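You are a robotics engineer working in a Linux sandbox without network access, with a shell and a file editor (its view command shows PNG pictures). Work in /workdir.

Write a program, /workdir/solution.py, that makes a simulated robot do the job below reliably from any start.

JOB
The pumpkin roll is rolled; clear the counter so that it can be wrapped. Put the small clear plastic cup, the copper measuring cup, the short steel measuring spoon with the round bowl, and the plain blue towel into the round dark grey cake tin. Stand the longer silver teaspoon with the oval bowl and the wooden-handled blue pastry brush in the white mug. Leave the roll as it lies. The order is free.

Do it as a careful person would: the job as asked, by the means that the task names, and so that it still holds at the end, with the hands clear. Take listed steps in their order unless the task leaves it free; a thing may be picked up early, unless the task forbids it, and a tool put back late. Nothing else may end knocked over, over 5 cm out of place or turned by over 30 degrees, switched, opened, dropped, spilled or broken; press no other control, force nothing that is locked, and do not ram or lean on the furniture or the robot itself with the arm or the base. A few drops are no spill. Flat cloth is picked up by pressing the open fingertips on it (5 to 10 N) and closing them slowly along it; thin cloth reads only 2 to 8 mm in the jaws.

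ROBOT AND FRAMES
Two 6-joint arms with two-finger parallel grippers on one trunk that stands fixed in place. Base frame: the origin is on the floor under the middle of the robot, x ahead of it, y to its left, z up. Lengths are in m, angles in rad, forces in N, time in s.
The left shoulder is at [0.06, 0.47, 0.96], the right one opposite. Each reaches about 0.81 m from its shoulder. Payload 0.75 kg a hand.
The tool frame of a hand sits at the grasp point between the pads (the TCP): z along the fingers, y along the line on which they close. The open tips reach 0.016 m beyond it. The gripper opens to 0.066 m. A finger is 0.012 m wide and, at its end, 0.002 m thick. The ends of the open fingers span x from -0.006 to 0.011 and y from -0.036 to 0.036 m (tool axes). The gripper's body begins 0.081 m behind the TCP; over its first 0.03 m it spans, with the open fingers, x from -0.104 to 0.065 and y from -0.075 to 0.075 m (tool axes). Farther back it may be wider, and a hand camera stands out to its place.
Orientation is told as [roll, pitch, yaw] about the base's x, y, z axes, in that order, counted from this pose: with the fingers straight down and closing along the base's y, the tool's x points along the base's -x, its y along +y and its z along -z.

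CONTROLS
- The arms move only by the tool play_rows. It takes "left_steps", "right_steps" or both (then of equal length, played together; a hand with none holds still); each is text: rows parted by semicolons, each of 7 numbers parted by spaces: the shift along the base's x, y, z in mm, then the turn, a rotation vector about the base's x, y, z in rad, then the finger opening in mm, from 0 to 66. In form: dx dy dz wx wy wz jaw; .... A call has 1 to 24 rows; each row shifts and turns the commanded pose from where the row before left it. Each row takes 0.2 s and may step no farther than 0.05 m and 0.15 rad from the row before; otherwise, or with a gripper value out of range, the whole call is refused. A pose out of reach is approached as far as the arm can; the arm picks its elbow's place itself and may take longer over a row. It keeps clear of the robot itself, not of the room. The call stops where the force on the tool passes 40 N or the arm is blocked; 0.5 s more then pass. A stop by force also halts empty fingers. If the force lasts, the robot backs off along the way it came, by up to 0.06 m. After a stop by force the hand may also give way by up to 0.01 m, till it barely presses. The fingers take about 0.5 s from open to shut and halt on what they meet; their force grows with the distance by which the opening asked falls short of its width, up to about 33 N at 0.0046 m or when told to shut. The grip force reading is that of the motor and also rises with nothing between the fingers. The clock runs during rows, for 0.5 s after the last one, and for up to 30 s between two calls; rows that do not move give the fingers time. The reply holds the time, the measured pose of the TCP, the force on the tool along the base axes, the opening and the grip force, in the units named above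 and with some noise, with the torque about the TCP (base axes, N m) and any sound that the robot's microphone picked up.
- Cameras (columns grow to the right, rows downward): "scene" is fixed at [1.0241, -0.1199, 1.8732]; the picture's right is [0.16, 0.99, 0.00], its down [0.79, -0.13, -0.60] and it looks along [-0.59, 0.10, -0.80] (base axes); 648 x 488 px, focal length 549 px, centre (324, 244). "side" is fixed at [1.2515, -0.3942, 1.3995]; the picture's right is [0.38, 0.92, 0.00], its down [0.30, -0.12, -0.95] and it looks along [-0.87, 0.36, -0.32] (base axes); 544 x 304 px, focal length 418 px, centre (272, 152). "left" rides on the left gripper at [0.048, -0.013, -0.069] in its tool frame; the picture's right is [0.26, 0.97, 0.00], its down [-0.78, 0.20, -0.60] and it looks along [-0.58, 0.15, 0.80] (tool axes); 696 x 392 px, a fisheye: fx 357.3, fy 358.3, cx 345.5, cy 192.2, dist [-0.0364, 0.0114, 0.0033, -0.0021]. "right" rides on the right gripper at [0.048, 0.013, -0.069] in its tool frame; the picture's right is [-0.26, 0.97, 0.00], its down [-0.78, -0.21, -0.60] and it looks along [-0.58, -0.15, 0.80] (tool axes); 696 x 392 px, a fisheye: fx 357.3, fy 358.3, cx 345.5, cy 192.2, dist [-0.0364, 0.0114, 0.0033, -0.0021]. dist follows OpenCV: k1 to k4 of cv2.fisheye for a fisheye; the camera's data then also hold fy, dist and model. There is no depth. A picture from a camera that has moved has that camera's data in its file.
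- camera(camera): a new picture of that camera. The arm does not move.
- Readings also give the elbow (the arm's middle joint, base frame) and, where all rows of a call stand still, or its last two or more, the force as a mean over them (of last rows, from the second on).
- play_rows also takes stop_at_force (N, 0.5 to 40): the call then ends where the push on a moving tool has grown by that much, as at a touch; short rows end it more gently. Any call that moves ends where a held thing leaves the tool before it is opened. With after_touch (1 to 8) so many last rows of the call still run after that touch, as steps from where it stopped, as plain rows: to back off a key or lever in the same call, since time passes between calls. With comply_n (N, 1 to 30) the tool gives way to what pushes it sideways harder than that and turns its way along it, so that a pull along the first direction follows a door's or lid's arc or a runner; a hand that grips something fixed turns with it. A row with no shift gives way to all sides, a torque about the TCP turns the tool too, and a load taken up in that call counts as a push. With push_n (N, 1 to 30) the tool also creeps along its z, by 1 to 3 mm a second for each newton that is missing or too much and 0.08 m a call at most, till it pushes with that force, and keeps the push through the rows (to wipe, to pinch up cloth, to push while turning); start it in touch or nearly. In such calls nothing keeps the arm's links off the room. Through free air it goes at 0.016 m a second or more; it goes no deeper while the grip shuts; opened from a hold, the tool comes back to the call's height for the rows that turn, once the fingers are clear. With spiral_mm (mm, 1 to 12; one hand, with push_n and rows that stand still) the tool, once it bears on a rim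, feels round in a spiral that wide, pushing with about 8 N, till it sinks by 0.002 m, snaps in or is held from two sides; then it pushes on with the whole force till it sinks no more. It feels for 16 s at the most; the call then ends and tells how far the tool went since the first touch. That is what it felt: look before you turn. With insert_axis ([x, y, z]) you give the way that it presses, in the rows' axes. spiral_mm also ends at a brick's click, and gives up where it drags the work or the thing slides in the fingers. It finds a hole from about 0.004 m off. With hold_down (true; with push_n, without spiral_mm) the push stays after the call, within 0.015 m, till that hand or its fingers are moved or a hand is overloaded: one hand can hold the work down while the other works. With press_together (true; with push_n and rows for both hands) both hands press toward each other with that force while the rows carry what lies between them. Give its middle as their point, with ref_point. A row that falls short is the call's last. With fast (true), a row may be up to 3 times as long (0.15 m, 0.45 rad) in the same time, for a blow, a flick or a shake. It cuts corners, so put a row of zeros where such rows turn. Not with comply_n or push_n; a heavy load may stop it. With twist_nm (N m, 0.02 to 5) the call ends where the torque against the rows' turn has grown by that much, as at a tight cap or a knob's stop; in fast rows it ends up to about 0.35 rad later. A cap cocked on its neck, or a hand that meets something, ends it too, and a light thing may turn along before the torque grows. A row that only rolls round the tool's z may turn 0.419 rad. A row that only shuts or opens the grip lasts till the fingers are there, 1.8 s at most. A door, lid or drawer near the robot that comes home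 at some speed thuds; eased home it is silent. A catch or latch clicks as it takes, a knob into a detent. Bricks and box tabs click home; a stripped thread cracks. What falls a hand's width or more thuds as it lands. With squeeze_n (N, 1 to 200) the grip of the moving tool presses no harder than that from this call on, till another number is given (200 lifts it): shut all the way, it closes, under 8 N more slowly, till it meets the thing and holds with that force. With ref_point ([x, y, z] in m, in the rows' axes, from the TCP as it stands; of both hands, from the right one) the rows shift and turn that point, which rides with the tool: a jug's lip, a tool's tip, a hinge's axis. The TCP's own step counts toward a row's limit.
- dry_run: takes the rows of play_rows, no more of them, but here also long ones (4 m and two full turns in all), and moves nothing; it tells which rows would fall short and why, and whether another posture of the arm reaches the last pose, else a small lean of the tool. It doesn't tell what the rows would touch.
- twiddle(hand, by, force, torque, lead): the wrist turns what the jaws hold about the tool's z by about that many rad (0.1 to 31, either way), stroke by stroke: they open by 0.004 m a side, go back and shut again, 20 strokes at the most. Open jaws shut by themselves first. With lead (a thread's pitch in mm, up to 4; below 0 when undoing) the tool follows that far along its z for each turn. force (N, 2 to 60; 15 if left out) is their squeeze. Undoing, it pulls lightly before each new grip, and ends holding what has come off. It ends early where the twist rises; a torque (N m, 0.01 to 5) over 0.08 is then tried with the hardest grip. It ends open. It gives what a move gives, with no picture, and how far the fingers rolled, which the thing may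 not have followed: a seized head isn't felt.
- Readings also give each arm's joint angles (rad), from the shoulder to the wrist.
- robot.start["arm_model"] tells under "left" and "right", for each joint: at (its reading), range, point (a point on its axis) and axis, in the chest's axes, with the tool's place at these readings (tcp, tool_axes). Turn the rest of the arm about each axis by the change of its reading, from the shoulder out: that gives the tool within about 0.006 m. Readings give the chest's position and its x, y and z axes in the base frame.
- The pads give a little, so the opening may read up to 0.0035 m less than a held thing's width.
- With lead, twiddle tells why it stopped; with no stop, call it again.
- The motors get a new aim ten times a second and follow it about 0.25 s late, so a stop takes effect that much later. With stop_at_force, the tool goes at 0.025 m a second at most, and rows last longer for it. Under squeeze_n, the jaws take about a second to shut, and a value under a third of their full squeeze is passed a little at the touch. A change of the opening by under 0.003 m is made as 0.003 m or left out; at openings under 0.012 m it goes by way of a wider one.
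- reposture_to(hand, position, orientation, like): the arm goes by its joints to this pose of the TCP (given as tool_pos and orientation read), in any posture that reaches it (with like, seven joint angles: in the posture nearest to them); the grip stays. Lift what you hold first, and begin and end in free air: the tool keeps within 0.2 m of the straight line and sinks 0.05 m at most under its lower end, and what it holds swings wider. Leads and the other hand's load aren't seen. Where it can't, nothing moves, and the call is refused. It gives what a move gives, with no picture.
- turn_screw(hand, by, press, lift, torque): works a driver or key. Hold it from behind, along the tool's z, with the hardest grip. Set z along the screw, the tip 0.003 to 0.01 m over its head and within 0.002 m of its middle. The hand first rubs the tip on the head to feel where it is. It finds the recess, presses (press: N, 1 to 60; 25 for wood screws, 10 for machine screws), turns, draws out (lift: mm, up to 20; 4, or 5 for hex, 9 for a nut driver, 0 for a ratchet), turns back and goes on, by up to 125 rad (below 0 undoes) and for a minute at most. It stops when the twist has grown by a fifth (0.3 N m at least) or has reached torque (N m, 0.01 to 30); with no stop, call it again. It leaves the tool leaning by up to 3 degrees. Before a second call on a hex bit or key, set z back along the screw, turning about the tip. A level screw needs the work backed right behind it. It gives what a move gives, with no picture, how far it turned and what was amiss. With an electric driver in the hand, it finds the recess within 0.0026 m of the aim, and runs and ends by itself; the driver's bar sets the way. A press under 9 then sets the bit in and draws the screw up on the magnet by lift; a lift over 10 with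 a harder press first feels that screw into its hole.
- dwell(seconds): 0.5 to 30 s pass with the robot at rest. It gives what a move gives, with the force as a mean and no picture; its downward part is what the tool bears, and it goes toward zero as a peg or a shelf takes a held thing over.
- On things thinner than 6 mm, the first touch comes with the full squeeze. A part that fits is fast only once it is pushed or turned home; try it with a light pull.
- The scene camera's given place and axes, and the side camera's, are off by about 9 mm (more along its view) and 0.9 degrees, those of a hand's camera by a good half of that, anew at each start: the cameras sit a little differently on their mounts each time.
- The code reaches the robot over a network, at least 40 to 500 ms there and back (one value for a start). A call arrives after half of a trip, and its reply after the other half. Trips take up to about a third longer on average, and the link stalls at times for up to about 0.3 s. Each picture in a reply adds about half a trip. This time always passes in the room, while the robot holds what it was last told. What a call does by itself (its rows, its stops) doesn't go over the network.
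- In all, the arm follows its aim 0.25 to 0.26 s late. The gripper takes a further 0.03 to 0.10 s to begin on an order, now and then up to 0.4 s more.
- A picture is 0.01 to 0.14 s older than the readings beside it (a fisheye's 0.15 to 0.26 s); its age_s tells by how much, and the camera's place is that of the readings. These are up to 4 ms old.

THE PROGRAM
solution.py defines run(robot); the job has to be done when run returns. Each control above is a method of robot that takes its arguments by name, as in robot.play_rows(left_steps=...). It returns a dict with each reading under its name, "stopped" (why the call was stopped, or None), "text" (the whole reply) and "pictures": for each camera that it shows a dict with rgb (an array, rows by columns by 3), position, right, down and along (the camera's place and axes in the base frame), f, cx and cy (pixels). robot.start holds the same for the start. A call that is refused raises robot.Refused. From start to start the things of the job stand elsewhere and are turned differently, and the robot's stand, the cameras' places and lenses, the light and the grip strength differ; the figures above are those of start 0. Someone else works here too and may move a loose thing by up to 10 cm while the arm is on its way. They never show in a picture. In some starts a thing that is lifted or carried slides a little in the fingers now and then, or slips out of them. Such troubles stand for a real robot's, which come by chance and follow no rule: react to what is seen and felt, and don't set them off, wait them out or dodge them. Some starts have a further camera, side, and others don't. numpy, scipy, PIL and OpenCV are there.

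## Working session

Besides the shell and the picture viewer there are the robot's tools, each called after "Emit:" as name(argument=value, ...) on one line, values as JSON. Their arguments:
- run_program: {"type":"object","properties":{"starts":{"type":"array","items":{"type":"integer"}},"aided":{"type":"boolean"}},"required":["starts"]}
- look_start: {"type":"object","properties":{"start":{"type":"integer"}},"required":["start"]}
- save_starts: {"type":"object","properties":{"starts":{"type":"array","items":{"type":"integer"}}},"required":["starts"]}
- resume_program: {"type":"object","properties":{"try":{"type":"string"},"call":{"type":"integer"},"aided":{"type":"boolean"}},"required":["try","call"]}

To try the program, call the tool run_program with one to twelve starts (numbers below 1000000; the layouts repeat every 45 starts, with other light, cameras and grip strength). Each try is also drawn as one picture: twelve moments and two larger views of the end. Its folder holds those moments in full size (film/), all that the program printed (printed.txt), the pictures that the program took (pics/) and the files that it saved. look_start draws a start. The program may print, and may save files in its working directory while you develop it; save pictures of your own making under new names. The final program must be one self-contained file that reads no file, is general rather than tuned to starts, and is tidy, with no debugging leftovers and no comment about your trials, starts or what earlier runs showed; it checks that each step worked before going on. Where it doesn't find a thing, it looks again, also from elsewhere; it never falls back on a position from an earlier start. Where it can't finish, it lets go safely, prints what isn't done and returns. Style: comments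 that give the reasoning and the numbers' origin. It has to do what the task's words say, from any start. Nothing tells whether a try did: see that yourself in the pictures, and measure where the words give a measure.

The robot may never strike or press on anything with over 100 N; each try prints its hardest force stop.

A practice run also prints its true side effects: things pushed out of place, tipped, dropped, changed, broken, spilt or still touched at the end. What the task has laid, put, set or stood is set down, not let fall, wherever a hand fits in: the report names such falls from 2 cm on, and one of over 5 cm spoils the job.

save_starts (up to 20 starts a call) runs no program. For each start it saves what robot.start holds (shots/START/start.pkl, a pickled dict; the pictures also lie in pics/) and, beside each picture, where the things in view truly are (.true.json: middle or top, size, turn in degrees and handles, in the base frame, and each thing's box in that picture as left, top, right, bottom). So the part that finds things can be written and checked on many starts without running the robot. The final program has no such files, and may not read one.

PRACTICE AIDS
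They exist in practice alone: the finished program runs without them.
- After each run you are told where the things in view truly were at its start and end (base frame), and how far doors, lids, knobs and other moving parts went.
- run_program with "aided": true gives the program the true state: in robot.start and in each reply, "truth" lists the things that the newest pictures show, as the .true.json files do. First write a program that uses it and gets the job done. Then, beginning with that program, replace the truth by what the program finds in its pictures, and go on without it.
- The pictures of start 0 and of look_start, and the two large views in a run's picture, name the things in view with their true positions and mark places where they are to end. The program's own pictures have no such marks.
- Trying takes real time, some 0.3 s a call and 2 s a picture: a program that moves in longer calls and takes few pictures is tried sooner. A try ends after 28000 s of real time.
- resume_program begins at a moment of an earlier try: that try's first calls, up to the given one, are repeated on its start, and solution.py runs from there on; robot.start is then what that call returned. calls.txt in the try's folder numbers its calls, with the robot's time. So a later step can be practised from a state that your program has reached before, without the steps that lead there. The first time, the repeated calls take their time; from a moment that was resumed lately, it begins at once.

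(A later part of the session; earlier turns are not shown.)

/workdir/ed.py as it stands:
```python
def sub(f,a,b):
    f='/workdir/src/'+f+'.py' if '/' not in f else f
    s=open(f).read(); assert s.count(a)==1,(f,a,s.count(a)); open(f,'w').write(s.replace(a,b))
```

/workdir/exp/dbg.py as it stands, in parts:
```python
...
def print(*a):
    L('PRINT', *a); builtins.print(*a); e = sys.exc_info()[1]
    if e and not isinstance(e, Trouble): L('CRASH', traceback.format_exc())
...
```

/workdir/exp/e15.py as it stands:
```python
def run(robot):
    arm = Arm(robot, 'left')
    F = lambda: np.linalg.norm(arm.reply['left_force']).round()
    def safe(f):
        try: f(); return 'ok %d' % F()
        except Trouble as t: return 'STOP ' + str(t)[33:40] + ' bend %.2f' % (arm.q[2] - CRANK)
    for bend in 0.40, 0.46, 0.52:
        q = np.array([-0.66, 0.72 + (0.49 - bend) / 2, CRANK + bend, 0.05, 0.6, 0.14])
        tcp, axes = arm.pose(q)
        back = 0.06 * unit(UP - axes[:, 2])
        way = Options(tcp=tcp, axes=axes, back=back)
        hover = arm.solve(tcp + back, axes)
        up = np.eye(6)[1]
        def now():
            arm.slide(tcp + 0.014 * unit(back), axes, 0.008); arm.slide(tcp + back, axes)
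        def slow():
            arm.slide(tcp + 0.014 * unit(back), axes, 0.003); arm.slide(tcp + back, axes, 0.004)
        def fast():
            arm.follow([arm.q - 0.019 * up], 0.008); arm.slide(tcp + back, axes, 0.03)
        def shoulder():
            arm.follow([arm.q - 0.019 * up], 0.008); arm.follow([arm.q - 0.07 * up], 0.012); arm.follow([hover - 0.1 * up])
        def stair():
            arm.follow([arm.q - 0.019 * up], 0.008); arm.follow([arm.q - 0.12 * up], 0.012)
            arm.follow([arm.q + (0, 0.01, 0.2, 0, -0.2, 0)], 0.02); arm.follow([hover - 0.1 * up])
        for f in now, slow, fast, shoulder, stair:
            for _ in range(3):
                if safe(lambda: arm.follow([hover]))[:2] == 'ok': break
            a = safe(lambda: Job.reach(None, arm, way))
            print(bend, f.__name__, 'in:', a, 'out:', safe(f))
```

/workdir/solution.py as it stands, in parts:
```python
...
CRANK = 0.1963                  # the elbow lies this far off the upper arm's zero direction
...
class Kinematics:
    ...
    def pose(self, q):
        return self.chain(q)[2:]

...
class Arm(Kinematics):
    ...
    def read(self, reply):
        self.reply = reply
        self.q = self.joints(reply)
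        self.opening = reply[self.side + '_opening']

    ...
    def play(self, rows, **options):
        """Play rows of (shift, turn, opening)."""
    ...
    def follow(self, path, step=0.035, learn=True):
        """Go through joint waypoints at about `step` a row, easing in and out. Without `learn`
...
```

Emit:
run_program(starts=[40], aided=true)

```text
start 40: the program ran to its end; ended at 124 s after 84 calls; force stops 11, the hardest at 40 N; side effects: none; picture: runs/050_start40/film.png
truly, at the start (base frame, m): small clear cup middle [0.645, 0.067, 0.936], turned 132.0 degrees; cake tin middle [0.555, 0.25, 0.947], turned 90.0 degrees; copper measuring cup middle [0.668, 0.029, 0.925], turned 78.0 degrees; steel measuring spoon middle [0.55, 0.084, 0.917], turned 90.0 degrees; plain tea towel middle [0.569, 0.46, 0.912], its own corners [[0.671, 0.379, 0.91], [0.672, 0.385, 0.912], [0.664, 0.383, 0.914], [0.662, 0.381, 0.916]], 26% lying open; teaspoon middle [0.45, 0.03, 0.917], turned -180.0 degrees; mug middle [0.667, -0.152, 0.957], turned 94.0 degrees; pastry brush middle [0.48, -0.04, 0.916], turned 180.0 degrees; dial middle [0.61, -0.36, 0.958], turned to 0.0 degrees (shut 0.0, open 355.0); kitchen timer middle [0.61, -0.36, 0.927], turned 100.0 degrees
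truly, at the end (base frame, m): small clear cup middle [0.645, 0.067, 0.936], turned 132.0 degrees; cake tin middle [0.555, 0.25, 0.947], turned 90.0 degrees; copper measuring cup middle [0.668, 0.029, 0.925], turned 78.0 degrees; steel measuring spoon middle [0.55, 0.084, 0.917], turned 90.0 degrees; plain tea towel middle [0.569, 0.46, 0.912], its own corners [[0.671, 0.379, 0.91], [0.672, 0.385, 0.912], [0.664, 0.383, 0.914], [0.662, 0.381, 0.916]], 26% lying open; teaspoon middle [0.45, 0.03, 0.917], turned -180.0 degrees; mug middle [0.667, -0.152, 0.957], turned 94.0 degrees; pastry brush middle [0.48, -0.04, 0.916], turned 180.0 degrees; left sink cover middle [0.67, 0.257, 0.903], turned 90.0 degrees; dial middle [0.61, -0.36, 0.958], turned to 0.0 degrees (shut 0.0, open 355.0); kitchen timer middle [0.61, -0.36, 0.927], turned 100.0 degrees; stand mixer speed dial middle [0.675, -0.717, 1.198], turned to 0.0 degrees (shut 0.0, open 120.0)
truly, parts that move: dial turns from 0 (shut) to 355 (open) degrees: 0 at the start, 0 to 0 on the way, 0 at the end; stand mixer speed dial turns from 0 (shut) to 120 (open) degrees: 0 at the start, 0 to 0 on the way, 0 at the end
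0.4 now in: ok 37 out: STOP row 4 ( bend 0.45
0.4 slow in: ok 36 out: STOP row 4 ( bend 0.41
0.4 fast in: ok 35 out: STOP row 2 ( bend 0.42
0.4 shoulder in: ok 37 out: STOP row 3 ( bend 0.40
0.4 stair in: ok 35 out: STOP row 4 ( bend 0.42
0.46 now in: ok 37 out: STOP row 4 ( bend 0.49
0.46 slow in: ok 38 out: STOP row 5 ( bend 0.47
0.46 fast in: ok 39 out: STOP row 3 ( bend 0.48
0.46 shoulder in: ok 11 out: STOP row 4 ( bend 0.44
0.46 stair in: ok 38 out: ok 11
0.52 now in: ok 30 out: ok 35
0.52 slow in: ok 33 out: ok 31
0.52 fast in: ok 24 out: ok 22
0.52 shoulder in: ok 29 out: STOP row 4 ( bend 0.49
0.52 stair in: ok 38 out: ok 11
```

```bash
cd /workdir && cp -r src src_v11 && python - <<'E'
from ed import sub
sub('e_arm', """        self.goal, self.parked = path[-1], False
        self.play(rows)
        if learn:""", """        self.goal, self.parked = path[-1], False
        try:
            self.play(rows)
        except Trouble:
            # While a nearly straight elbow bends, friction alone may read as 40 N, even in free air.
            # The move then goes on for as long as the elbow does make headway.
            if not ('force' in self.reply['stopped'] and path[0, 2] + 0.008 < self.q[2] < CRANK + 0.6):
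                raise
            passed = np.linalg.norm(path[:-1] - self.q, axis=1).argmin()
            return self.follow(path[passed + 1:], step, learn)
        if learn:""")
E
sed -i 's/for f in now, slow, fast, shoulder, stair:/for f in now, now, now:/; s/for bend in 0.40, 0.46, 0.52/for bend in 0.33, 0.37, 0.41, 0.46/' exp/e15.py
python - <<'E'
s=open('/workdir/exp/e15.py').read()
s=s.replace("    F = lambda","    play = arm.play\n    def logged(*a, **k):\n        try: play(*a, **k)\n        except Trouble: print('    stop at %.3f' % (arm.q[2] - CRANK), (arm.pose(arm.q)[0] * 1000).round()); raise\n    arm.play = logged\n    F = lambda")
s=s.replace("'out:', safe(f))","'out:', safe(f), 'from', (tcp*1000).round(), 'end miss', ((arm.pose(arm.q)[0]-tcp-back)*1000).round())")
open('/workdir/exp/e15.py','w').write(s)
E
cat src/[a-z]_*.py exp/e15.py > solution.py && python -m py_compile solution.py
```

```text
(no output)
```

Emit:
run_program(starts=[40], aided=true)

```text
start 40: the program ran to its end; ended at 167 s after 141 calls; force stops 41, the hardest at 40 N; side effects: none; picture: runs/051_start40/film.png
truly, at the start (base frame, m): small clear cup middle [0.645, 0.067, 0.936], turned 132.0 degrees; cake tin middle [0.555, 0.25, 0.947], turned 90.0 degrees; copper measuring cup middle [0.668, 0.029, 0.925], turned 78.0 degrees; steel measuring spoon middle [0.55, 0.084, 0.917], turned 90.0 degrees; plain tea towel middle [0.569, 0.46, 0.912], its own corners [[0.671, 0.379, 0.91], [0.672, 0.385, 0.912], [0.664, 0.383, 0.914], [0.662, 0.381, 0.916]], 26% lying open; teaspoon middle [0.45, 0.03, 0.917], turned -180.0 degrees; mug middle [0.667, -0.152, 0.957], turned 94.0 degrees; pastry brush middle [0.48, -0.04, 0.916], turned 180.0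 degrees; dial middle [0.61, -0.36, 0.958], turned to 0.0 degrees (shut 0.0, open 355.0); kitchen timer middle [0.61, -0.36, 0.927], turned 100.0 degrees
truly, at the end (base frame, m): small clear cup middle [0.645, 0.067, 0.936], turned 132.0 degrees; cake tin middle [0.555, 0.25, 0.947], turned 90.0 degrees; copper measuring cup middle [0.668, 0.029, 0.925], turned 78.0 degrees; steel measuring spoon middle [0.55, 0.084, 0.917], turned 90.0 degrees; plain tea towel middle [0.569, 0.46, 0.912], its own corners [[0.671, 0.379, 0.91], [0.672, 0.385, 0.912], [0.664, 0.383, 0.914], [0.662, 0.381, 0.916]], 26% lying open; teaspoon middle [0.45, 0.03, 0.917], turned -180.0 degrees; mug middle [0.667, -0.152, 0.957], turned 94.0 degrees; pastry brush middle [0.48, -0.04, 0.916], turned 180.0 degrees; left sink cover middle [0.67, 0.257, 0.903], turned 90.0 degrees; dial middle [0.61, -0.36, 0.958], turned to 0.0 degrees (shut 0.0, open 355.0); kitchen timer middle [0.61, -0.36, 0.927], turned 100.0 degrees; pill vial cap middle [0.8, -0.3, 0.984], turned 90.0 degrees; stand mixer speed dial middle [0.675, -0.717, 1.198], turned to 0.0 degrees (shut 0.0, open 120.0)
truly, parts that move: dial turns from 0 (shut) to 355 (open) degrees: 0 at the start, 0 to 0 on the way, 0 at the end; stand mixer speed dial turns from 0 (shut) to 120 (open) degrees: 0 at the start, 0 to 0 on the way, 0 at the end
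 0.385 [ 640.   27. 1128.]
    stop at 0.403 [ 634.   32. 1142.]
    stop at 0.431 [ 630.   36. 1149.]
0.33 now in: ok 36 out: ok 38 from [ 644.   24. 1129.] end miss [-0. -1. -1.]
    stop at 0.464 [ 614.   43. 1179.]
    stop at 0.485 [ 616.   44. 1176.]
    stop at 0.368 [ 639.   27. 1140.]
    stop at 0.376 [ 637.   28. 1140.]
    stop at 0.418 [ 631.   32. 1151.]
    stop at 0.453 [ 627.   35. 1154.]
0.33 now in: ok 19 out: ok 38 from [ 644.   24. 1129.] end miss [-1.  0.  0.]
    stop at 0.345 [ 642.   26. 1128.]
    stop at 0.375 [ 639.   29. 1137.]
    stop at 0.392 [ 636.   29. 1140.]
    stop at 0.389 [ 635.   32. 1147.]
    stop at 0.427 [ 629.   36. 1156.]
0.33 now in: ok 39 out: ok 29 from [ 644.   24. 1129.] end miss [ 0.  0. -2.]
    stop at 0.499 [ 613.   46. 1175.]
    stop at 0.396 [ 639.   28. 1127.]
    stop at 0.417 [ 637.   30. 1128.]
    stop at 0.429 [ 629.   34. 1152.]
0.37 now in: ok 39 out: ok 28 from [ 641.   26. 1125.] end miss [-0.  2. -3.]
    stop at 0.378 [ 639.   28. 1133.]
    stop at 0.403 [ 637.   31. 1135.]
    stop at 0.417 [ 635.   32. 1137.]
    stop at 0.436 [ 630.   34. 1148.]
    stop at 0.465 [ 624.   39. 1155.]
0.37 now in: ok 39 out: ok 36 from [ 641.   26. 1125.] end miss [0. 0. 2.]
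    stop at 0.497 [ 613.   46. 1175.]
    stop at 0.415 [ 637.   28. 1131.]
    stop at 0.429 [ 635.   30. 1135.]
    stop at 0.443 [ 629.   34. 1149.]
    stop at 0.465 [ 625.   37. 1155.]
    stop at 0.493 [ 619.   41. 1164.]
0.37 now in: ok 38 out: ok 18 from [ 641.   26. 1125.] end miss [-2.  2. -2.]
    stop at 0.425 [ 635.   31. 1125.]
    stop at 0.439 [ 634.   32. 1123.]
    stop at 0.453 [ 632.   32. 1124.]
    stop at 0.438 [ 631.   35. 1143.]
0.41 now in: ok 36 out: ok 27 from [ 639.   28. 1120.] end miss [-2. -2. -7.]
    stop at 0.427 [ 635.   31. 1125.]
    stop at 0.436 [ 634.   33. 1127.]
    stop at 0.446 [ 632.   32. 1126.]
0.41 now in: ok 39 out: ok 37 from [ 639.   28. 1120.] end miss [-0. -0. -2.]
    stop at 0.441 [ 636.   29. 1123.]
    stop at 0.443 [ 633.   33. 1130.]
0.41 now in: ok 25 out: STOP row 4 ( bend 0.44 from [ 639.   28. 1120.] end miss [ 22. -15. -41.]
    stop at 0.486 [ 631.   33. 1120.]
    stop at 0.497 [ 629.   35. 1122.]
0.46 now in: ok 31 out: ok 37 from [ 635.   31. 1115.] end miss [-1.  0. -2.]
0.46 now in: ok 35 out: ok 34 from [ 635.   31. 1115.] end miss [ 1. -1. -1.]
    stop at 0.493 [ 632.   35. 1125.]
0.46 now in: ok 19 out: ok 36 from [ 635.   31. 1115.] end miss [-1.  0.  1.]
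```

```bash
cd /workdir && cat runs/051_start40/printed.txt
```

```text
    stop at 0.385 [ 640.   27. 1128.]
    stop at 0.403 [ 634.   32. 1142.]
    stop at 0.431 [ 630.   36. 1149.]
0.33 now in: ok 36 out: ok 38 from [ 644.   24. 1129.] end miss [-0. -1. -1.]
    stop at 0.464 [ 614.   43. 1179.]
    stop at 0.485 [ 616.   44. 1176.]
    stop at 0.368 [ 639.   27. 1140.]
    stop at 0.376 [ 637.   28. 1140.]
    stop at 0.418 [ 631.   32. 1151.]
    stop at 0.453 [ 627.   35. 1154.]
0.33 now in: ok 19 out: ok 38 from [ 644.   24. 1129.] end miss [-1.  0.  0.]
    stop at 0.345 [ 642.   26. 1128.]
    stop at 0.375 [ 639.   29. 1137.]
    stop at 0.392 [ 636.   29. 1140.]
    stop at 0.389 [ 635.   32. 1147.]
    stop at 0.427 [ 629.   36. 1156.]
0.33 now in: ok 39 out: ok 29 from [ 644.   24. 1129.] end miss [ 0.  0. -2.]
    stop at 0.499 [ 613.   46. 1175.]
    stop at 0.396 [ 639.   28. 1127.]
    stop at 0.417 [ 637.   30. 1128.]
    stop at 0.429 [ 629.   34. 1152.]
0.37 now in: ok 39 out: ok 28 from [ 641.   26. 1125.] end miss [-0.  2. -3.]
    stop at 0.378 [ 639.   28. 1133.]
    stop at 0.403 [ 637.   31. 1135.]
    stop at 0.417 [ 635.   32. 1137.]
    stop at 0.436 [ 630.   34. 1148.]
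    stop at 0.465 [ 624.   39. 1155.]
0.37 now in: ok 39 out: ok 36 from [ 641.   26. 1125.] end miss [0. 0. 2.]
    stop at 0.497 [ 613.   46. 1175.]
    stop at 0.415 [ 637.   28. 1131.]
    stop at 0.429 [ 635.   30. 1135.]
    stop at 0.443 [ 629.   34. 1149.]
    stop at 0.465 [ 625.   37. 1155.]
    stop at 0.493 [ 619.   41. 1164.]
0.37 now in: ok 38 out: ok 18 from [ 641.   26. 1125.] end miss [-2.  2. -2.]
    stop at 0.425 [ 635.   31. 1125.]
    stop at 0.439 [ 634.   32. 1123.]
    stop at 0.453 [ 632.   32. 1124.]
    stop at 0.438 [ 631.   35. 1143.]
0.41 now in: ok 36 out: ok 27 from [ 639.   28. 1120.] end miss [-2. -2. -7.]
    stop at 0.427 [ 635.   31. 1125.]
    stop at 0.436 [ 634.   33. 1127.]
    stop at 0.446 [ 632.   32. 1126.]
0.41 now in: ok 39 out: ok 37 from [ 639.   28. 1120.] end miss [-0. -0. -2.]
    stop at 0.441 [ 636.   29. 1123.]
    stop at 0.443 [ 633.   33. 1130.]
0.41 now in: ok 25 out: STOP row 4 ( bend 0.44 from [ 639.   28. 1120.] end miss [ 22. -15. -41.]
    stop at 0.486 [ 631.   33. 1120.]
    stop at 0.497 [ 629.   35. 1122.]
0.46 now in: ok 31 out: ok 37 from [ 635.   31. 1115.] end miss [-1.  0. -2.]
0.46 now in: ok 35 out: ok 34 from [ 635.   31. 1115.] end miss [ 1. -1. -1.]
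    stop at 0.493 [ 632.   35. 1125.]
0.46 now in: ok 19 out: ok 36 from [ 635.   31. 1115.] end miss [-1.  0.  1.]
```

```bash
cd /workdir && python - <<'E'
from ed import sub
sub('i_plan', "force on the tool, which reaches the robot's 40 N stop at a bend of about 0.35 rad.", "force on the tool, which reaches the robot's 40 N stop at a bend of 0.35 to 0.5 rad.")
E
./build.sh; sed -n 135,410p src/i_plan.py
```

```text
2410 solution.py
def unlike(options, grip):
    """The grips that differ from this one in place or direction."""
    return options[(np.linalg.norm(options.point - grip.point, axis=1) > 0.025)
                   | (np.linalg.norm(options.axes - grip.axes, axis=(1, 2)) > 0.4)]


def suited(options, thing, home):
    """A utensil goes into the mug head down: head up it is top-heavy, and its head can catch on the
    fingers. These stay above the rim, so 0.1 m of it have to lie below them."""
    along = (options.point - thing.position) @ thing.axes[:, 0]
    return options[(along - thing.kind.span[0] > 0.1) | (home.kind is TIN)]


def into_tin(choices, arm, held, grip, tin):
    """Ways to set a held thing down on the floor of the tin, one for each row of choices."""
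    count = len(choices)
    # The rim is in the way of a slanted hand, so the hand rights itself partly and the thing tips.
    righted = np.arccos(np.clip(-grip.axes[2, 2], -1, 1)) * np.abs(choices[:, :1])
    axes = (about(2, np.pi * choices[:, 1])
            @ rot(righted * unit(np.cross(UP, grip.axes[:, 2]) + (1e-9, 0, 0))) @ grip.axes)
    cloud = np.vstack([held.cloud[:80], finger_points(grip.opening, [.016])]) @ inverse(axes)
    offset = 0.07 * choices[:, 2:5] * (1, 1, 0)
    tcp = tin.middle + offset
    tcp[:, 2] = TIN_FLOOR + 0.002 - cloud[..., 2].min(1)
    level = held.cloud[:80] @ grip.axes[2]
    sinking = cloud[:, :80, 2].mean(1) - cloud[..., 2].min(1) - (level.mean() - level.min())
    # Things go to the wall, and rather to the far one, which suits a slanted hand. That leaves
    # room for the next ones.
    cost = ((sinking / 0.008) ** 2 + righted[:, 0] ** 2 + 3 - 30 * np.linalg.norm(offset, axis=1)
            - 10 * offset @ unit(tin.middle - SHOULDER[arm.side]))
    cost[np.linalg.norm((offset[:, None] + cloud)[..., :2], axis=-1).max(1) > TIN_INSIDE - 0.005] = np.inf
    return Options(tcp=tcp, axes=axes, back=np.tile(UP * (TIN_RIM - TIN_FLOOR + 0.025), (count, 1)),
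                   opening=np.full(count, min(grip.width + 0.012, OPEN)), cost=cost)


def into_mug(choices, arm, held, grip, mug):
    """Ways to stand a held utensil on the floor of the mug, one for each row of choices."""
    count, axis = len(choices), mug.middle * (1, 1, 0)
    foot, way = 0.022 * choices[:, :3] * (1, 1, 0), heading(np.pi * choices[:, 2])
    lean = 0.016 + 0.014 * choices[:, 3]
    position, turned = standing(held.kind, foot + (MUG_FLOOR + 0.005) * UP,
                                foot + lean[:, None] * way + MUG_RIM * UP, np.pi * choices[:, 4])
    axes = turned @ held.axes.T
    cloud = carried(held.kind.cloud[:60], position, turned)
    inside = cloud[..., 2] < MUG_RIM
    wall = MUG_INSIDE - (np.linalg.norm(cloud[..., :2], axis=-1) * inside).max(1)
    # Leaning by about 8 degrees, it tips that way until it meets the rim, and its foot stays put.
    fall = np.sqrt(np.maximum(MUG_INSIDE ** 2 - np.cross(foot, way)[:, 2] ** 2, 0)) - (foot * way).sum(1)
    cost = ((lean - 0.012) / 0.008) ** 2 + (fall / 0.04) ** 2 + 2 * np.maximum(axes[:, 2, 2] + 0.4, 0)
    if held.kind is TEASPOON:       # it comes first, and leaves a half of the mug to the brush: best the near one
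        side = unit(2 * foot + fall[:, None] * way)
        cost += (np.where(inside, 0.008 - apply(cloud, side), 0).max(1) / 0.005) ** 2
        cost += 1 - side @ unit(mug.middle - SHOULDER[arm.side])
    cost[(wall < 0.004) | (axes[:, 2, 2] > 0.05)] = np.inf
    tcp, back = axis + position - axes @ held.position, np.tile((MUG_RIM - MUG_FLOOR + 0.015) * UP, (count, 1))
    withdrawn = arm.solve(np.array([tcp, tcp + back]) - WITHDRAW * axes[..., 2], axes)
    return Options(tcp=tcp, axes=axes, back=back, opening=np.full(count, grip.width + 0.024),
                   withdrawn=withdrawn[0], cost=cost + crowding(slack(withdrawn).min(0), 0, 0.02))


def drops(arm, held, grip, home, room, spreads=(0.15, 0.05), like=None):
    """The cheapest way in which this arm can put a held thing into its home, or None. Random ones
    are tried, or those near `like`, and then others ever nearer to the best of them."""
    choices = RANDOM.uniform(-1, 1, (3000 if home.kind is TIN else 20000, 5))
    if like is not None:
        choices = np.vstack([like.choices, like.choices + RANDOM.normal(0, 0.1, (600, 5)), choices])
    for spread in *spreads, 0:
        options = (into_tin if home.kind is TIN else into_mug)(choices, arm, held, grip, home)
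        options.choices = choices
        options = appraise(arm, options, room, held.cloud)
        if not len(options):
            return None
        best = options.choices[:5]
        choices = np.vstack([best, RANDOM.choice(best, 600) + RANDOM.normal(0, spread, (600, 5))])
    return options[0] if options.cost[0] < FORBIDDEN else None


def within_reach(arms, home):
    """The arms whose fingertips get to this home, the nearest first."""
    distance = {arm: np.linalg.norm(home.middle - SHOULDER[arm.side]) for arm in arms}
    return [arm for arm in sorted(arms, key=distance.get) if distance[arm] < 0.83]


def direct_plan(arms, thing, home, room, tries=8):
    """The cheapest way to take the thing straight to its home: (cost, arm, grip, drop)."""
    best = np.inf, None, None, None
    for arm in within_reach(arms, home):
        options = suited(good_grips(arm, thing, room), thing, home)
        for _ in range(tries):
            if not len(options) or options.cost[0] + 2 > best[0]:
                break
            grip = options[0]
            drop = drops(arm, thing.seen_from(grip.tcp, grip.axes), grip, home, room, [0.12])
            if drop is not None and grip.cost + drop.cost < best[0]:
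                best = grip.cost + drop.cost, arm, grip, drop
            options = unlike(options, grip)
    return best


def pinches(towel, count=3000):
    """Ways to pinch up the towel: at its middle, closing along its long side. It then hangs
    as a fold that is only as wide as its short side, and so fits into the tin."""
    middle = towel.mean(0)
    x, y, _ = np.linalg.svd(towel - middle, full_matrices=False)[2][0]
    dx, dy, turn, pitch = RANDOM.normal(0, 1, (4, count)) * RANDOM.uniform(0, 2, count)
    azimuth = np.arctan2(-x, y) + np.pi * RANDOM.integers(2, size=count) + 0.3 * turn
    tcp = middle + np.c_[0.012 * dx, 0.012 * dy, np.full(count, 0.026)]
    return Options(tcp=tcp, axes=tool_axes(azimuth, 0.15 * pitch), back=np.tile(0.1 * UP, (count, 1)),
                   opening=np.full(count, OPEN), cost=dx ** 2 + dy ** 2 + turn ** 2 + pitch ** 2)


def towel_drops(tin, count=4000):
    """Ways to lower the hanging towel into the middle of the tin, as far as the fingers can go."""
    offset = RANDOM.uniform(-1, 1, (count, 3)) * (0.015, 0.015, 0.025) + 0.025 * UP
    tilt, azimuth, roll = RANDOM.uniform((0, -1.5, -np.pi), (0.8, 1.5, np.pi), (count, 3)).T
    # At the hover its hem is 15 mm above the rim.
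    tcp = tin.middle * (1, 1, 0) + (TOP + 0.05) * UP + offset
    back = (TIN_RIM + 0.125 - tcp[:, 2:]) * UP
    cost = ((offset / (0.01, 0.01, 0.02)) ** 2).sum(1) + 3 * tilt ** 2
    return Options(tcp=tcp, axes=tool_axes(azimuth, tilt, roll), back=back,
                   opening=np.full(count, 0.035), cost=cost)


def onto_counter(options, thing, target):
    """These grips, moved along with the thing to the target."""
    turn = target.axes @ thing.axes.T
    moved = options[:]
    moved.tcp = target.position + (options.tcp - thing.position) @ turn.T + 0.002 * UP
    moved.axes, moved.back = turn @ options.axes, options.back @ turn.T
    moved.index = np.arange(len(options))
    return moved


def margins(area, clouds):
    """How far each cloud lies inside an area on the map of the counter."""
    inside = distance_transform_edt(np.pad(area, 1))[1:-1, 1:-1] * COUNTER.cell
    return map_coordinates(inside, np.moveaxis(COUNTER.index(clouds), -1, 0), order=1).min(1)


def free_places(thing, bare, room, count=30000):
    """Random poses in which the thing would lie on bare counter and 15 mm clear of everything,
    with a cost for lying near the counter's edge or near other things."""
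    cells = np.argwhere(bare)
    cells = cells[margins(bare, COUNTER.at(cells)[:, None]) > 0.015]
    spot = COUNTER.at(RANDOM.choice(cells, count) + RANDOM.uniform(-0.5, 0.5, (count, 2)))
    yaw, model = RANDOM.uniform(-np.pi, np.pi, count), Thing.lying(thing.kind, np.zeros(3), 0, thing.rest)
    position = spot * (1, 1, 0) + about(2, yaw) @ model.position
    axes = about(2, yaw) @ model.axes
    cloud = carried(thing.kind.cloud[:20], position, axes)
    margin = margins(bare, cloud)
    places = Options(spot=spot, yaw=yaw, position=position, axes=axes, cost=crowding(margin, 0.008, 0.012))
    places = places[margin > 0.008]
    places.cost += crowding(room.least(cloud[margin > 0.008]), 0.015, 0.006)
    return places.best(count)


def strain(arm, options, thing, places):
    """For each of the places, the cost of the easiest of these grips there, by reach alone."""
    turn = (places.axes @ thing.axes.T)[:, None]
    tcp = places.position[:, None] + apply(turn, options.tcp - thing.position)
    cost = options.cost + stretching(arm.solve(tcp, turn @ options.axes))
    return cost.min(1, initial=FORBIDDEN)


def relay_plan(arms, taker, thing, home, room, bare, tries=6):
    """A way to lay the thing down where the `taker` can go on with it:
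    (cost of both moves, arm, grip, place)."""
    givers = {arm: good_grips(arm, thing, room).best(150) for arm in arms}
    places = free_places(thing, bare, room)
    places = places[RANDOM.permutation(len(places))[:4000]]
    places.total = places.cost + np.min([strain(arm, options[::4], thing, places)
                                         for arm, options in givers.items()], 0)
    places = places[places.total < FORBIDDEN]
    takes = suited(grips(thing, RANDOM.uniform(-1, 1, (300, 6))), thing, home)
    places.total += strain(taker, takes[:100], thing, places)
    places = places[np.argsort(places.total)]
    places = places[places.total < FORBIDDEN]
    best = np.inf, None, None, None
    while len(places) and tries > 0:
        place = places[0]
        target = Thing.lying(thing.kind, place.spot, place.yaw, thing.rest)
        ways = [(way.cost[0], arm, options[way.index[0]]) for arm, options in givers.items()
                for way in [appraise(arm, onto_counter(options, thing, target), room, count=8).best(1)]
                if len(way)]
        cost, arm, grip = min(ways, key=lambda way: way[0], default=(np.inf, None, None))
        # Should no place do for a utensil, the widest turn to the left is a step toward one.
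        last_resort = FORBIDDEN + np.pi - wrap(place.yaw - thing.yaw)
        if home.kind is MUG and cost + place.cost < AWKWARD and last_resort < best[0]:
            best = last_resort, arm, grip, target
        cost += place.cost + direct_plan([taker], target, home, room, 3)[0] if ways else np.inf
        if cost < best[0]:
            best = cost, arm, grip, target
        tries -= 1 if np.isfinite(cost) else 0.15
        # The next one to be tried has to differ in place or direction.
        places = places[apart(places.spot, place.spot) / 0.04 + np.abs(wrap(places.yaw - place.yaw)) / 0.5 > 1]
    return best


def shifts(arms, thing, home, room, slab, count=60000):
    """Random shifts on the counter's `slab` after which the thing is easier to take than it is now."""
    options, takers = grips(thing, RANDOM.uniform(-1, 1, (800, 6))), within_reach(arms, home)

    def effort(shift):
        """Where no grip is found, nearness counts. A hand that cannot go on to the home costs extra."""
        moved, costs = options[:], []
        moved.tcp = options.tcp + shift
        for arm in arms:
            distance = apart(thing.middle + shift, SHOULDER[arm.side])
            worst = 2 * AWKWARD + 100 * max(distance - 0.72, 0)
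            costs += [appraise(arm, moved, room, count=5).cost.min(initial=worst) + 4 * (arm not in takers)]
        return min(costs)

    steps = 0.02 * np.arange(-6, 7)
    table = np.array([[effort(np.array([x, y, 0])) for y in steps] for x in steps])
    shift = RANDOM.uniform(0.03, 0.105, (count, 1)) * heading(RANDOM.uniform(-np.pi, np.pi, count))
    # A pushed thing ends up to 20 mm from where it should.
    cost = map_coordinates(cv2.GaussianBlur(table, None, 0.8), shift.T[:2] / 0.02 + 6, order=1)
    cost[margins(slab, thing.cloud[:10] + shift[:, None]) < 0.025] = np.inf
    return Options(shift=shift, cost=cost).best(count // 3, table[6, 6] - 3)


def strokes(thing, wanted, end, room):
    """Ways to give a thing the `wanted` shifts with one `end` of the brush (0 is its head): the
    brush's pose 8 mm behind the thing and 5 mm above the counter, and the `stroke` from there."""
    count, way = len(wanted), unit(wanted.shift)
    turn, slope, spin = RANDOM.uniform((-1.8, 0.2, -np.pi), (1.8, 1.3, np.pi), (count, 3)).T
    ends = [0 * way, apply(about(2, turn), way) + np.tan(slope)[:, None] * UP]
    position, axes = standing(BRUSH, *(ends[::-1] if end else ends), spin)
    cloud = BRUSH.cloud[np.abs(BRUSH.cloud[:, 0] - BRUSH.span[end]) < 0.05][:40]
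    tip = carried(cloud, position, axes)
    lowest = tip[np.arange(count), tip[..., 2].argmin(1)]
    shift = np.r_[thing.middle[:2], TOP + 0.005] - 0.04 * way - lowest
    # The point that touches first has to push straight at the thing's middle, or the thing veers off.
    for _ in range(6):
        gaps = thing.distance(tip + shift[:, None])
        nearest, gap = tip[np.arange(count), gaps.argmin(1)] + shift, gaps.min(1)
        miss = np.cross(nearest - thing.middle, way)[:, 2:] * np.cross(UP, way) + (gap[:, None] - 0.008) * way
        shift += miss
    # It also has to push more along the counter than down onto it.
    closing = (gap - thing.distance(nearest + 0.004 * way)) / 0.004
    options = Options(position=position + shift, axes=axes, stroke=wanted.shift + 0.008 * way,
                      cost=wanted.cost + 8 * (1 - closing))
    options = options[(np.linalg.norm(miss, axis=1) < 0.002) & (closing > 0.7)]
    along = np.linspace(0, options.stroke, 5, axis=1)[:, :, None]
    for cloud in thing.cloud[:30], carried(BRUSH.cloud[:30], options.position, options.axes)[:, None]:
        options.cost += crowding(Room(room.firm).least(cloud + along), 0.006, 0.01)
        options.cost += 4 * np.exp(-Room(room.loose).least(cloud + along) / 0.008)
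    return options.best(count)


def rake_plan(arms, thing, wanted, brush, room, tries=30):
    """A way to give a thing one of the `wanted` shifts with the brush: (cost, arm, grip, way)."""
    poses, best = [strokes(thing, wanted, end, room) for end in (0, 1)], (np.inf, None, None, None)
    for arm in arms:
        options = good_grips(arm, brush, Room(room.firm, room.loose + [thing]))
        for _ in range(tries):
            if not len(options):
                break
            grip = options[0]
            held = brush.seen_from(grip.tcp, grip.axes)
            ways = poses[int((grip.point - brush.position) @ brush.axes[:, 0] < np.mean(BRUSH.span))][:]
            ways.axes = ways.axes @ held.axes.T
            ways.tcp, ways.opening = ways.position - ways.axes @ held.position, np.full(len(ways), grip.width)
            ways.back = np.tile(0.06 * UP, (len(ways), 1))
            # First where the stroke begins, then where it ends.
            ways = appraise(arm, ways, room, count=10)
            ends = ways[:]
            ends.tcp, ends.index = ways.tcp + ways.stroke, np.arange(len(ways))
            for end in appraise(arm, ends, room, count=10).best(1):
                if grip.cost + end.cost < best[0]:
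                    best = grip.cost + end.cost, arm, grip, ways[end.index]
            options = unlike(options, grip)
    return best
```

Emit:
run_program(starts=[40,118,6], aided=true)

```text
start 40: the program ran to its end; ended at 1054 s after 513 calls; force stops 13, the hardest at 40 N; side effects: none; picture: runs/052_start40/film.png
truly, at the start (base frame, m): small clear cup middle [0.645, 0.067, 0.936], turned 132.0 degrees; cake tin middle [0.555, 0.25, 0.947], turned 90.0 degrees; copper measuring cup middle [0.668, 0.029, 0.925], turned 78.0 degrees; steel measuring spoon middle [0.55, 0.084, 0.917], turned 90.0 degrees; plain tea towel middle [0.569, 0.46, 0.912], its own corners [[0.671, 0.379, 0.91], [0.672, 0.385, 0.912], [0.664, 0.383, 0.914], [0.662, 0.381, 0.916]], 26% lying open; teaspoon middle [0.45, 0.03, 0.917], turned -180.0 degrees; mug middle [0.667, -0.152, 0.957], turned 94.0 degrees; pastry brush middle [0.48, -0.04, 0.916], turned 180.0 degrees; dial middle [0.61, -0.36, 0.958], turned to 0.0 degrees (shut 0.0, open 355.0); kitchen timer middle [0.61, -0.36, 0.927], turned 100.0 degrees
truly, at the end (base frame, m): small clear cup middle [0.621, 0.225, 0.937], turned 173.0 degrees; cake tin middle [0.555, 0.25, 0.947], turned 90.0 degrees; copper measuring cup middle [0.534, 0.285, 0.929], turned -172.0 degrees; steel measuring spoon middle [0.519, 0.235, 0.921], turned 137.0 degrees; plain tea towel middle [0.561, 0.243, 0.944], its own corners [[0.527, 0.159, 0.915], [0.531, 0.158, 0.917], [0.524, 0.163, 0.918], [0.512, 0.166, 0.918]], 12% lying open; teaspoon middle [0.639, -0.167, 0.985], turned -12.0 degrees; mug middle [0.667, -0.152, 0.957], turned 94.0 degrees; pastry brush middle [0.642, -0.188, 1.007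], turned 36.0 degrees; dial middle [0.61, -0.36, 0.958], turned to 0.0 degrees (shut 0.0, open 355.0); kitchen timer middle [0.61, -0.36, 0.927], turned 100.0 degrees; pumpkin roll middle [0.58, 0.631, 0.945]
truly, parts that move: dial turns from 0 (shut) to 355 (open) degrees: 0 at the start, 0 to 0 on the way, 0 at the end; kitchen scale tare button slides from 0 (shut) to 2 (open) mm: -0 at the start, -0 to -0 on the way, -0 at the end; tap lever turns from 0 (shut) to 55 (open) degrees: 0 at the start, 0 to 0 on the way, 0 at the end
the left arm stopped: stopped in row 4 (left hand): the force on the tool passed its limit at 40 N (the readings are from after the stop); the commanded pose is now the measured one
the copper cup slides in the fingers
the left arm stopped: stopped in row 2 (left hand): the force on the tool passed its limit at 40 N (the readings are from after the stop); the commanded pose is now the measured one
the left arm stopped: stopped in row 7 (left hand): the held thing left the tool; the commanded pose is now the measured one
the fingers missed the teaspoon
the fingers missed the teaspoon
no place to lay the teaspoon down
no place to lay the teaspoon down
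no place to lay the teaspoon down
The counter is cleared.

start 118: the program ran to its end; ended at 806 s after 417 calls; force stops 0; side effects: measuring spoon was dropped, not set down; steel measuring spoon was let fall 12 cm into its place; picture: runs/052_start118/film.png
truly, at the start (base frame, m): small clear cup middle [0.595, 0.117, 0.936], turned 132.0 degrees; cake tin middle [0.505, 0.3, 0.947], turned 90.0 degrees; copper measuring cup middle [0.618, 0.079, 0.925], turned 78.0 degrees; steel measuring spoon middle [0.5, 0.134, 0.917], turned 90.0 degrees; plain tea towel middle [0.519, 0.51, 0.912], its own corners [[0.621, 0.429, 0.91], [0.622, 0.435, 0.912], [0.614, 0.433, 0.914], [0.612, 0.431, 0.916]], 26% lying open; teaspoon middle [0.4, 0.08, 0.917], turned -180.0 degrees; mug middle [0.613, -0.178, 0.957], turned 92.0 degrees; pastry brush middle [0.443, 0.021, 0.916], turned 173.0 degrees; dial middle [0.56, -0.31, 0.958], turned to 0.0 degrees (shut 0.0, open 355.0); stand mixer speed dial middle [0.625, -0.667, 1.198], turned to 0.0 degrees (shut 0.0, open 120.0); kitchen timer middle [0.56, -0.31, 0.927], turned 100.0 degrees; kitchen scale middle [0.64, -0.46, 0.919], turned 90.0 degrees
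truly, at the end (base frame, m): small clear cup middle [0.569, 0.254, 0.937], turned 179.0 degrees; cake tin middle [0.505, 0.297, 0.947], turned 90.0 degrees; copper measuring cup middle [0.53, 0.339, 0.929], turned 173.0 degrees; steel measuring spoon middle [0.498, 0.286, 0.921], turned 3.0 degrees; plain tea towel middle [0.489, 0.295, 0.934], its own corners [[0.542, 0.228, 0.915], [0.543, 0.235, 0.915], [0.542, 0.238, 0.923], [0.549, 0.245, 0.919]], 11% lying open; teaspoon middle [0.64, -0.21, 0.985], turned 92.0 degrees; mug middle [0.613, -0.178, 0.957], turned 92.0 degrees; pastry brush middle [0.579, -0.193, 1.016], turned -1.0 degrees; dial middle [0.56, -0.31, 0.958], turned to 0.0 degrees (shut 0.0, open 355.0); kitchen timer middle [0.56, -0.31, 0.927], turned 100.0 degrees; pumpkin roll middle [0.53, 0.681, 0.945]; stand mixer speed dial middle [0.625, -0.667, 1.198], turned to 0.0 degrees (shut 0.0, open 120.0); left sink cover middle [0.62, 0.307, 0.903], turned 90.0 degrees; kitchen scale middle [0.64, -0.46, 0.919], turned 90.0 degrees
truly, parts that move: dial turns from 0 (shut) to 355 (open) degrees: 0 at the start, 0 to 0 on the way, 0 at the end; stand mixer speed dial turns from 0 (shut) to 120 (open) degrees: 0 at the start, 0 to 0 on the way, 0 at the end; kitchen scale tare button slides from 0 (shut) to 2 (open) mm: -0 at the start, -0 to -0 on the way, -0 at the end; tap lever turns from 0 (shut) to 55 (open) degrees: 0 at the start, 0 to 0 on the way, 0 at the end
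the left arm stopped: stopped in row 17 (left hand): the held thing left the tool; the commanded pose is now the measured one
the left arm stopped: stopped in row 5 (left hand): the held thing left the tool; the commanded pose is now the measured one
the right arm stopped: stopped in row 7 (right hand): the held thing left the tool; the commanded pose is now the measured one
The counter is cleared.

start 6: the program ran to its end; ended at 642 s after 321 calls; force stops 0; side effects: none; picture: runs/052_start6/film.png
truly, at the start (base frame, m): small clear cup middle [0.595, 0.018, 0.936], turned 132.0 degrees; cake tin middle [0.505, 0.2, 0.947], turned 90.0 degrees; copper measuring cup middle [0.618, -0.021, 0.925], turned 78.0 degrees; steel measuring spoon middle [0.5, 0.034, 0.917], turned 90.0 degrees; plain tea towel middle [0.519, 0.41, 0.912], its own corners [[0.621, 0.329, 0.91], [0.622, 0.335, 0.912], [0.614, 0.334, 0.914], [0.612, 0.331, 0.916]], 26% lying open; teaspoon middle [0.44, -0.041, 0.917], turned -177.0 degrees; mug middle [0.654, -0.218, 0.957], turned -66.0 degrees; pastry brush middle [0.43, -0.09, 0.916], turned -180.0 degrees; pumpkin roll middle [0.53, 0.582, 0.945]; steel handled bowl middle [0.478, 0.751, 0.984], turned -110.0 degrees; right sink cover middle [0.619, 0.503, 0.903], turned 90.0 degrees
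truly, at the end (base frame, m): small clear cup middle [0.574, 0.166, 0.939], turned 163.0 degrees; cake tin middle [0.505, 0.2, 0.947], turned 90.0 degrees; copper measuring cup middle [0.491, 0.148, 0.929], turned 10.0 degrees; steel measuring spoon middle [0.504, 0.235, 0.92], turned -140.0 degrees; plain tea towel middle [0.513, 0.201, 0.941], its own corners [[0.457, 0.197, 0.915], [0.463, 0.192, 0.915], [0.464, 0.182, 0.915], [0.459, 0.168, 0.916]], 9% lying open; teaspoon middle [0.676, -0.197, 0.985], turned -169.0 degrees; mug middle [0.654, -0.218, 0.957], turned -66.0 degrees; pastry brush middle [0.677, -0.209, 1.008], turned 172.0 degrees; dial middle [0.56, -0.41, 0.958], turned to 0.0 degrees (shut 0.0, open 355.0); pumpkin roll middle [0.53, 0.582, 0.945]; kitchen timer middle [0.56, -0.41, 0.927], turned 100.0 degrees; right sink cover middle [0.619, 0.503, 0.903], turned 90.0 degrees; steel handled bowl middle [0.478, 0.751, 0.984], turned -110.0 degrees
truly, parts that move: dial turns from 0 (shut) to 355 (open) degrees: 0 at the start, 0 to 0 on the way, 0 at the end; kitchen scale tare button slides from 0 (shut) to 2 (open) mm: -0 at the start, -0 to -0 on the way, -0 at the end; tap lever turns from 0 (shut) to 55 (open) degrees: 0 at the start, 0 to 0 on the way, 0 at the end
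the copper cup slides in the fingers
The counter is cleared.
```

```bash
cd /workdir && grep -v -E "search |  check |locate " runs/052_start118/out.txt | sed -e 's/stopped in row/row/; s/; the commanded pose is now the measured one//' | cut -c1-215 | grep -B6 -A8 "STOPPED" | head -60; cat t_slip.py; python t_slip.py | tail -40
```

```text
[112  220s] === stow measuring spoon
[119  228s] direct 3.9 ('left', 'tilt 18 roll 0 cost 1.2 open 55', 'x 0.000', 'drop', 'tilt 14 roll 0 cost 2.7 open 48') 4s
[126  243s]   reach miss [ 1.3 -0.1  2.6] turn [-0.2 -0.3  0.3] F [ 5.  -2.9  7.8]
[127  245s]   shut opening 35.0 grip 22.6
[130  249s]   lifted opening 35.0
[130  249s]   drop tilt 13 roll 0 cost 2.7 open 48 [466.5 321.6 938.9] lean 84 end 1
[131  255s] STOPPED row 17 (left hand): the held thing left the tool time: 255.0 left_tool_pos: [0.4699, 0.2862, 1.0813] left_orientation: [0.016, 0.012, -0.094] left_force: [-8.2, 3.4, -4.0] left_ft_torque: [-0.07,
[131  255s] SOUND thud
[131  255s] PRINT the left arm stopped: row 17 (left hand): the held thing left the tool
[131  255s]   let go at opening 0.0
[132  256s] === stow measuring spoon
[158  300s] direct 4.8 ('left', 'tilt 7 roll -7 cost 1.3 open 55', 'x 0.000', 'drop', 'tilt 4 roll -4 cost 3.5 open 48') 4s
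[165  317s]   reach miss [0.4 0.1 4.1] turn [-0.2 -0.2  0.3] F [10.5 -4.3 18.3]
[166  318s]   shut opening 33.8 grip 22.5
[169  323s]   lifted opening 32.9
--
[175  332s]   let go at opening 32.9
[182  342s] === stow teaspoon
[189  352s] direct inf None 1s
[191  359s] relay 5.7 ('left', 'tilt 13 roll 0 cost 0.5 open 27', 'teaspoon [421.8 174.5 914.5] yaw -89 rest 0') 8s
[198  378s]   reach miss [ 0.9 -0.7  3.3] turn [-0.7 -0.3  0.2] F [-2.   1.   2.6]
[199  379s]   shut opening 7.1 grip 22.6
[202  384s] STOPPED row 5 (left hand): the held thing left the tool time: 383.9 left_tool_pos: [0.4328, 0.0805, 0.9722] left_orientation: [0.03, -0.252, 0.026] left_force: [-5.7, 7.4, -3.3] left_ft_torque: [-0.32, -
[202  384s] PRINT the left arm stopped: row 5 (left hand): the held thing left the tool
[202  384s]   let go at opening 0.0
[203  385s] === stow teaspoon
[213  401s] direct inf None 1s
[215  408s] relay 5.9 ('left', 'tilt 20 roll 0 cost 0.5 open 27', 'teaspoon [393.2 186.1 914.5] yaw -81 rest 0') 9s
[222  428s]   reach miss [0.2 0.5 0.9] turn [-0.  -0.2  0. ] F [ 3.  -7.8 11. ]
[223  428s]   shut opening 7.1 grip 23.8
[226  433s]   lifted opening 7.1
--
[298  575s]   reach miss [ 2.4  0.8 -0.6] turn [-0.  -0.1  0.3] F [ 4.8 -1.8  9.8]
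[298  575s]   let go at opening 23.2
[300  579s] === stow pastry brush
[307  588s] direct 2.5 ('right', 'tilt 32 roll 0 cost 0.8 open 38', 'x 0.150', 'drop', 'tilt 65 roll 0 cost 1.7 open 41') 1s
[315  603s]   reach miss [1.8 0.5 5. ] turn [ 0.4 -0.6 -0.3] F [2.5 3.2 6.2]
[316  604s]   shut opening 16.4 grip 22.8
[319  610s] STOPPED row 7 (right hand): the held thing left the tool time: 609.8 left_tool_pos: [0.2987, 0.4246, 1.1739] left_orientation: [0.031, -0.025, 0.035] left_force: [-1.3, 1.7, -2.4] left_ft_torque: [-0.13,
[319  610s] PRINT the right arm stopped: row 7 (right hand): the held thing left the tool
[319  610s]   let go at opening 44.3
[320  611s]   let go at opening 0.0
[321  612s] === stow pastry brush
[331  628s] direct 2.5 ('right', 'tilt 32 roll 0 cost 0.9 open 38', 'x 0.130', 'drop', 'tilt 63 roll 3 cost 1.6 open 41') 1s
[339  645s]   reach miss [1.1 0.7 2.3] turn [ 0.3 -0.1 -0.3] F [5.  3.6 9.1]
[340  646s]   shut opening 16.1 grip 22.9
[343  651s]   lifted opening 16.1
import glob,re,sys,collections
rows=[]
for f in sorted(glob.glob('runs/0[2-9]*/out.txt')):
    if int(f[5:8])<31: continue
    L=open(f).read().split('\n'); cur=''; ev=None
    for i,l in enumerate(L):
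        if '=== ' in l: cur=l.split('=== ')[1]; ev=None
        if 'direct ' in l or 'relay ' in l: g=(re.findall(r"tilt -?\d+ roll -?\d+ cost [\d.]+",l) or [''])[0]
        if 'shut opening' in l and cur.startswith('stow'):
            ev=dict(run=f[5:-8],kind=cur[5:],g=g,shut=float(l.split('opening')[1].split()[0]),res='?',lift=None); rows.append(ev)
        if ev and 'lifted opening' in l: ev['lift']=float(l.split('opening')[1])
        if ev and ev['res']=='?':
            if 'STOPPED' in l: ev['res']='SLIP' if 'left the tool' in l else 'stop'
            elif 'PRINT' in l and ('missed' in l or 'slides' in l or 'slipped' in l): ev['res']=l.split('PRINT the ')[1][:30]
            elif 'let go' in l: ev['res']='ok'; ev['end']=float(l.split('opening')[1])
for kind in sorted({r['kind'] for r in rows}):
    R=[r for r in rows if r['kind']==kind]
    print(kind,len(R),dict(collections.Counter(r['res'] for r in R)))
print(' '.join('%.1f%s'%(r['shut'],{'ok':'','SLIP':'*'}.get(r['res'],'?')) for r in sorted((r for r in rows if r['kind']=='clear cup'),key=lambda r:r['shut'])))
c=collections.Counter(r['run'] for r in rows if r['res']=='SLIP'); print(c, len({r['run'] for r in rows}))
clear cup 97 {'ok': 87, 'SLIP': 7, 'clear cup slides in the finger': 1, 'fingers missed the clear cup': 1, 'stop': 1}
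copper cup 120 {'ok': 87, 'stop': 14, 'SLIP': 6, 'copper cup slides in the finge': 13}
measuring spoon 89 {'ok': 83, 'SLIP': 3, 'fingers missed the measuring s': 2, 'measuring spoon slides in the ': 1}
pastry brush 134 {'ok': 125, 'fingers missed the pastry brus': 2, 'SLIP': 6, 'stop': 1}
teaspoon 149 {'ok': 126, 'fingers missed the teaspoon': 12, 'SLIP': 6, 'teaspoon slides in the fingers': 4, 'stop': 1}
22.7 22.8 22.9 22.9 23.1 23.1 23.1 23.3 26.6 37.2 40.0 40.5 40.8 40.9 41.2 41.4 41.5 41.6 41.6 41.8 41.8 41.9 42.1 42.5? 42.8 43.3 44.4* 44.4 44.5 44.6 45.4 45.5 45.6 45.6 45.6* 45.6 45.6 45.7 45.8 45.9 46.0 46.0 46.2 46.2 46.5 46.6 46.8* 46.8 46.9 46.9 47.0 47.0 47.1* 47.2 47.2 47.3 47.3 47.4 47.4? 47.5 47.5 47.7 47.7 47.8 47.9 47.9 48.0 48.0 48.1 48.1 48.1 48.2 48.3 48.3 48.4 48.4 48.5 48.5 48.6 48.6* 48.6 48.6* 48.6* 48.6 48.7 48.8 48.9 48.9 49.0 49.1 49.2 49.3 49.4 49.6 49.9 53.6? 53.9
Counter({'052_start118': 3, '039_start118': 2, '042_start127': 2, '042_start128': 2, '043_start141': 2, '047_start148': 2, '049_start40': 2, '033_start39': 1, '034_start6': 1, '035_start30': 1, '036_start102': 1, '036_start111': 1, '037_start105': 1, '039_start119': 1, '040_start116': 1, '040_start124': 1, '043_start147': 1, '047_start150': 1, '047_start201': 1, '052_start40': 1}) 77
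```

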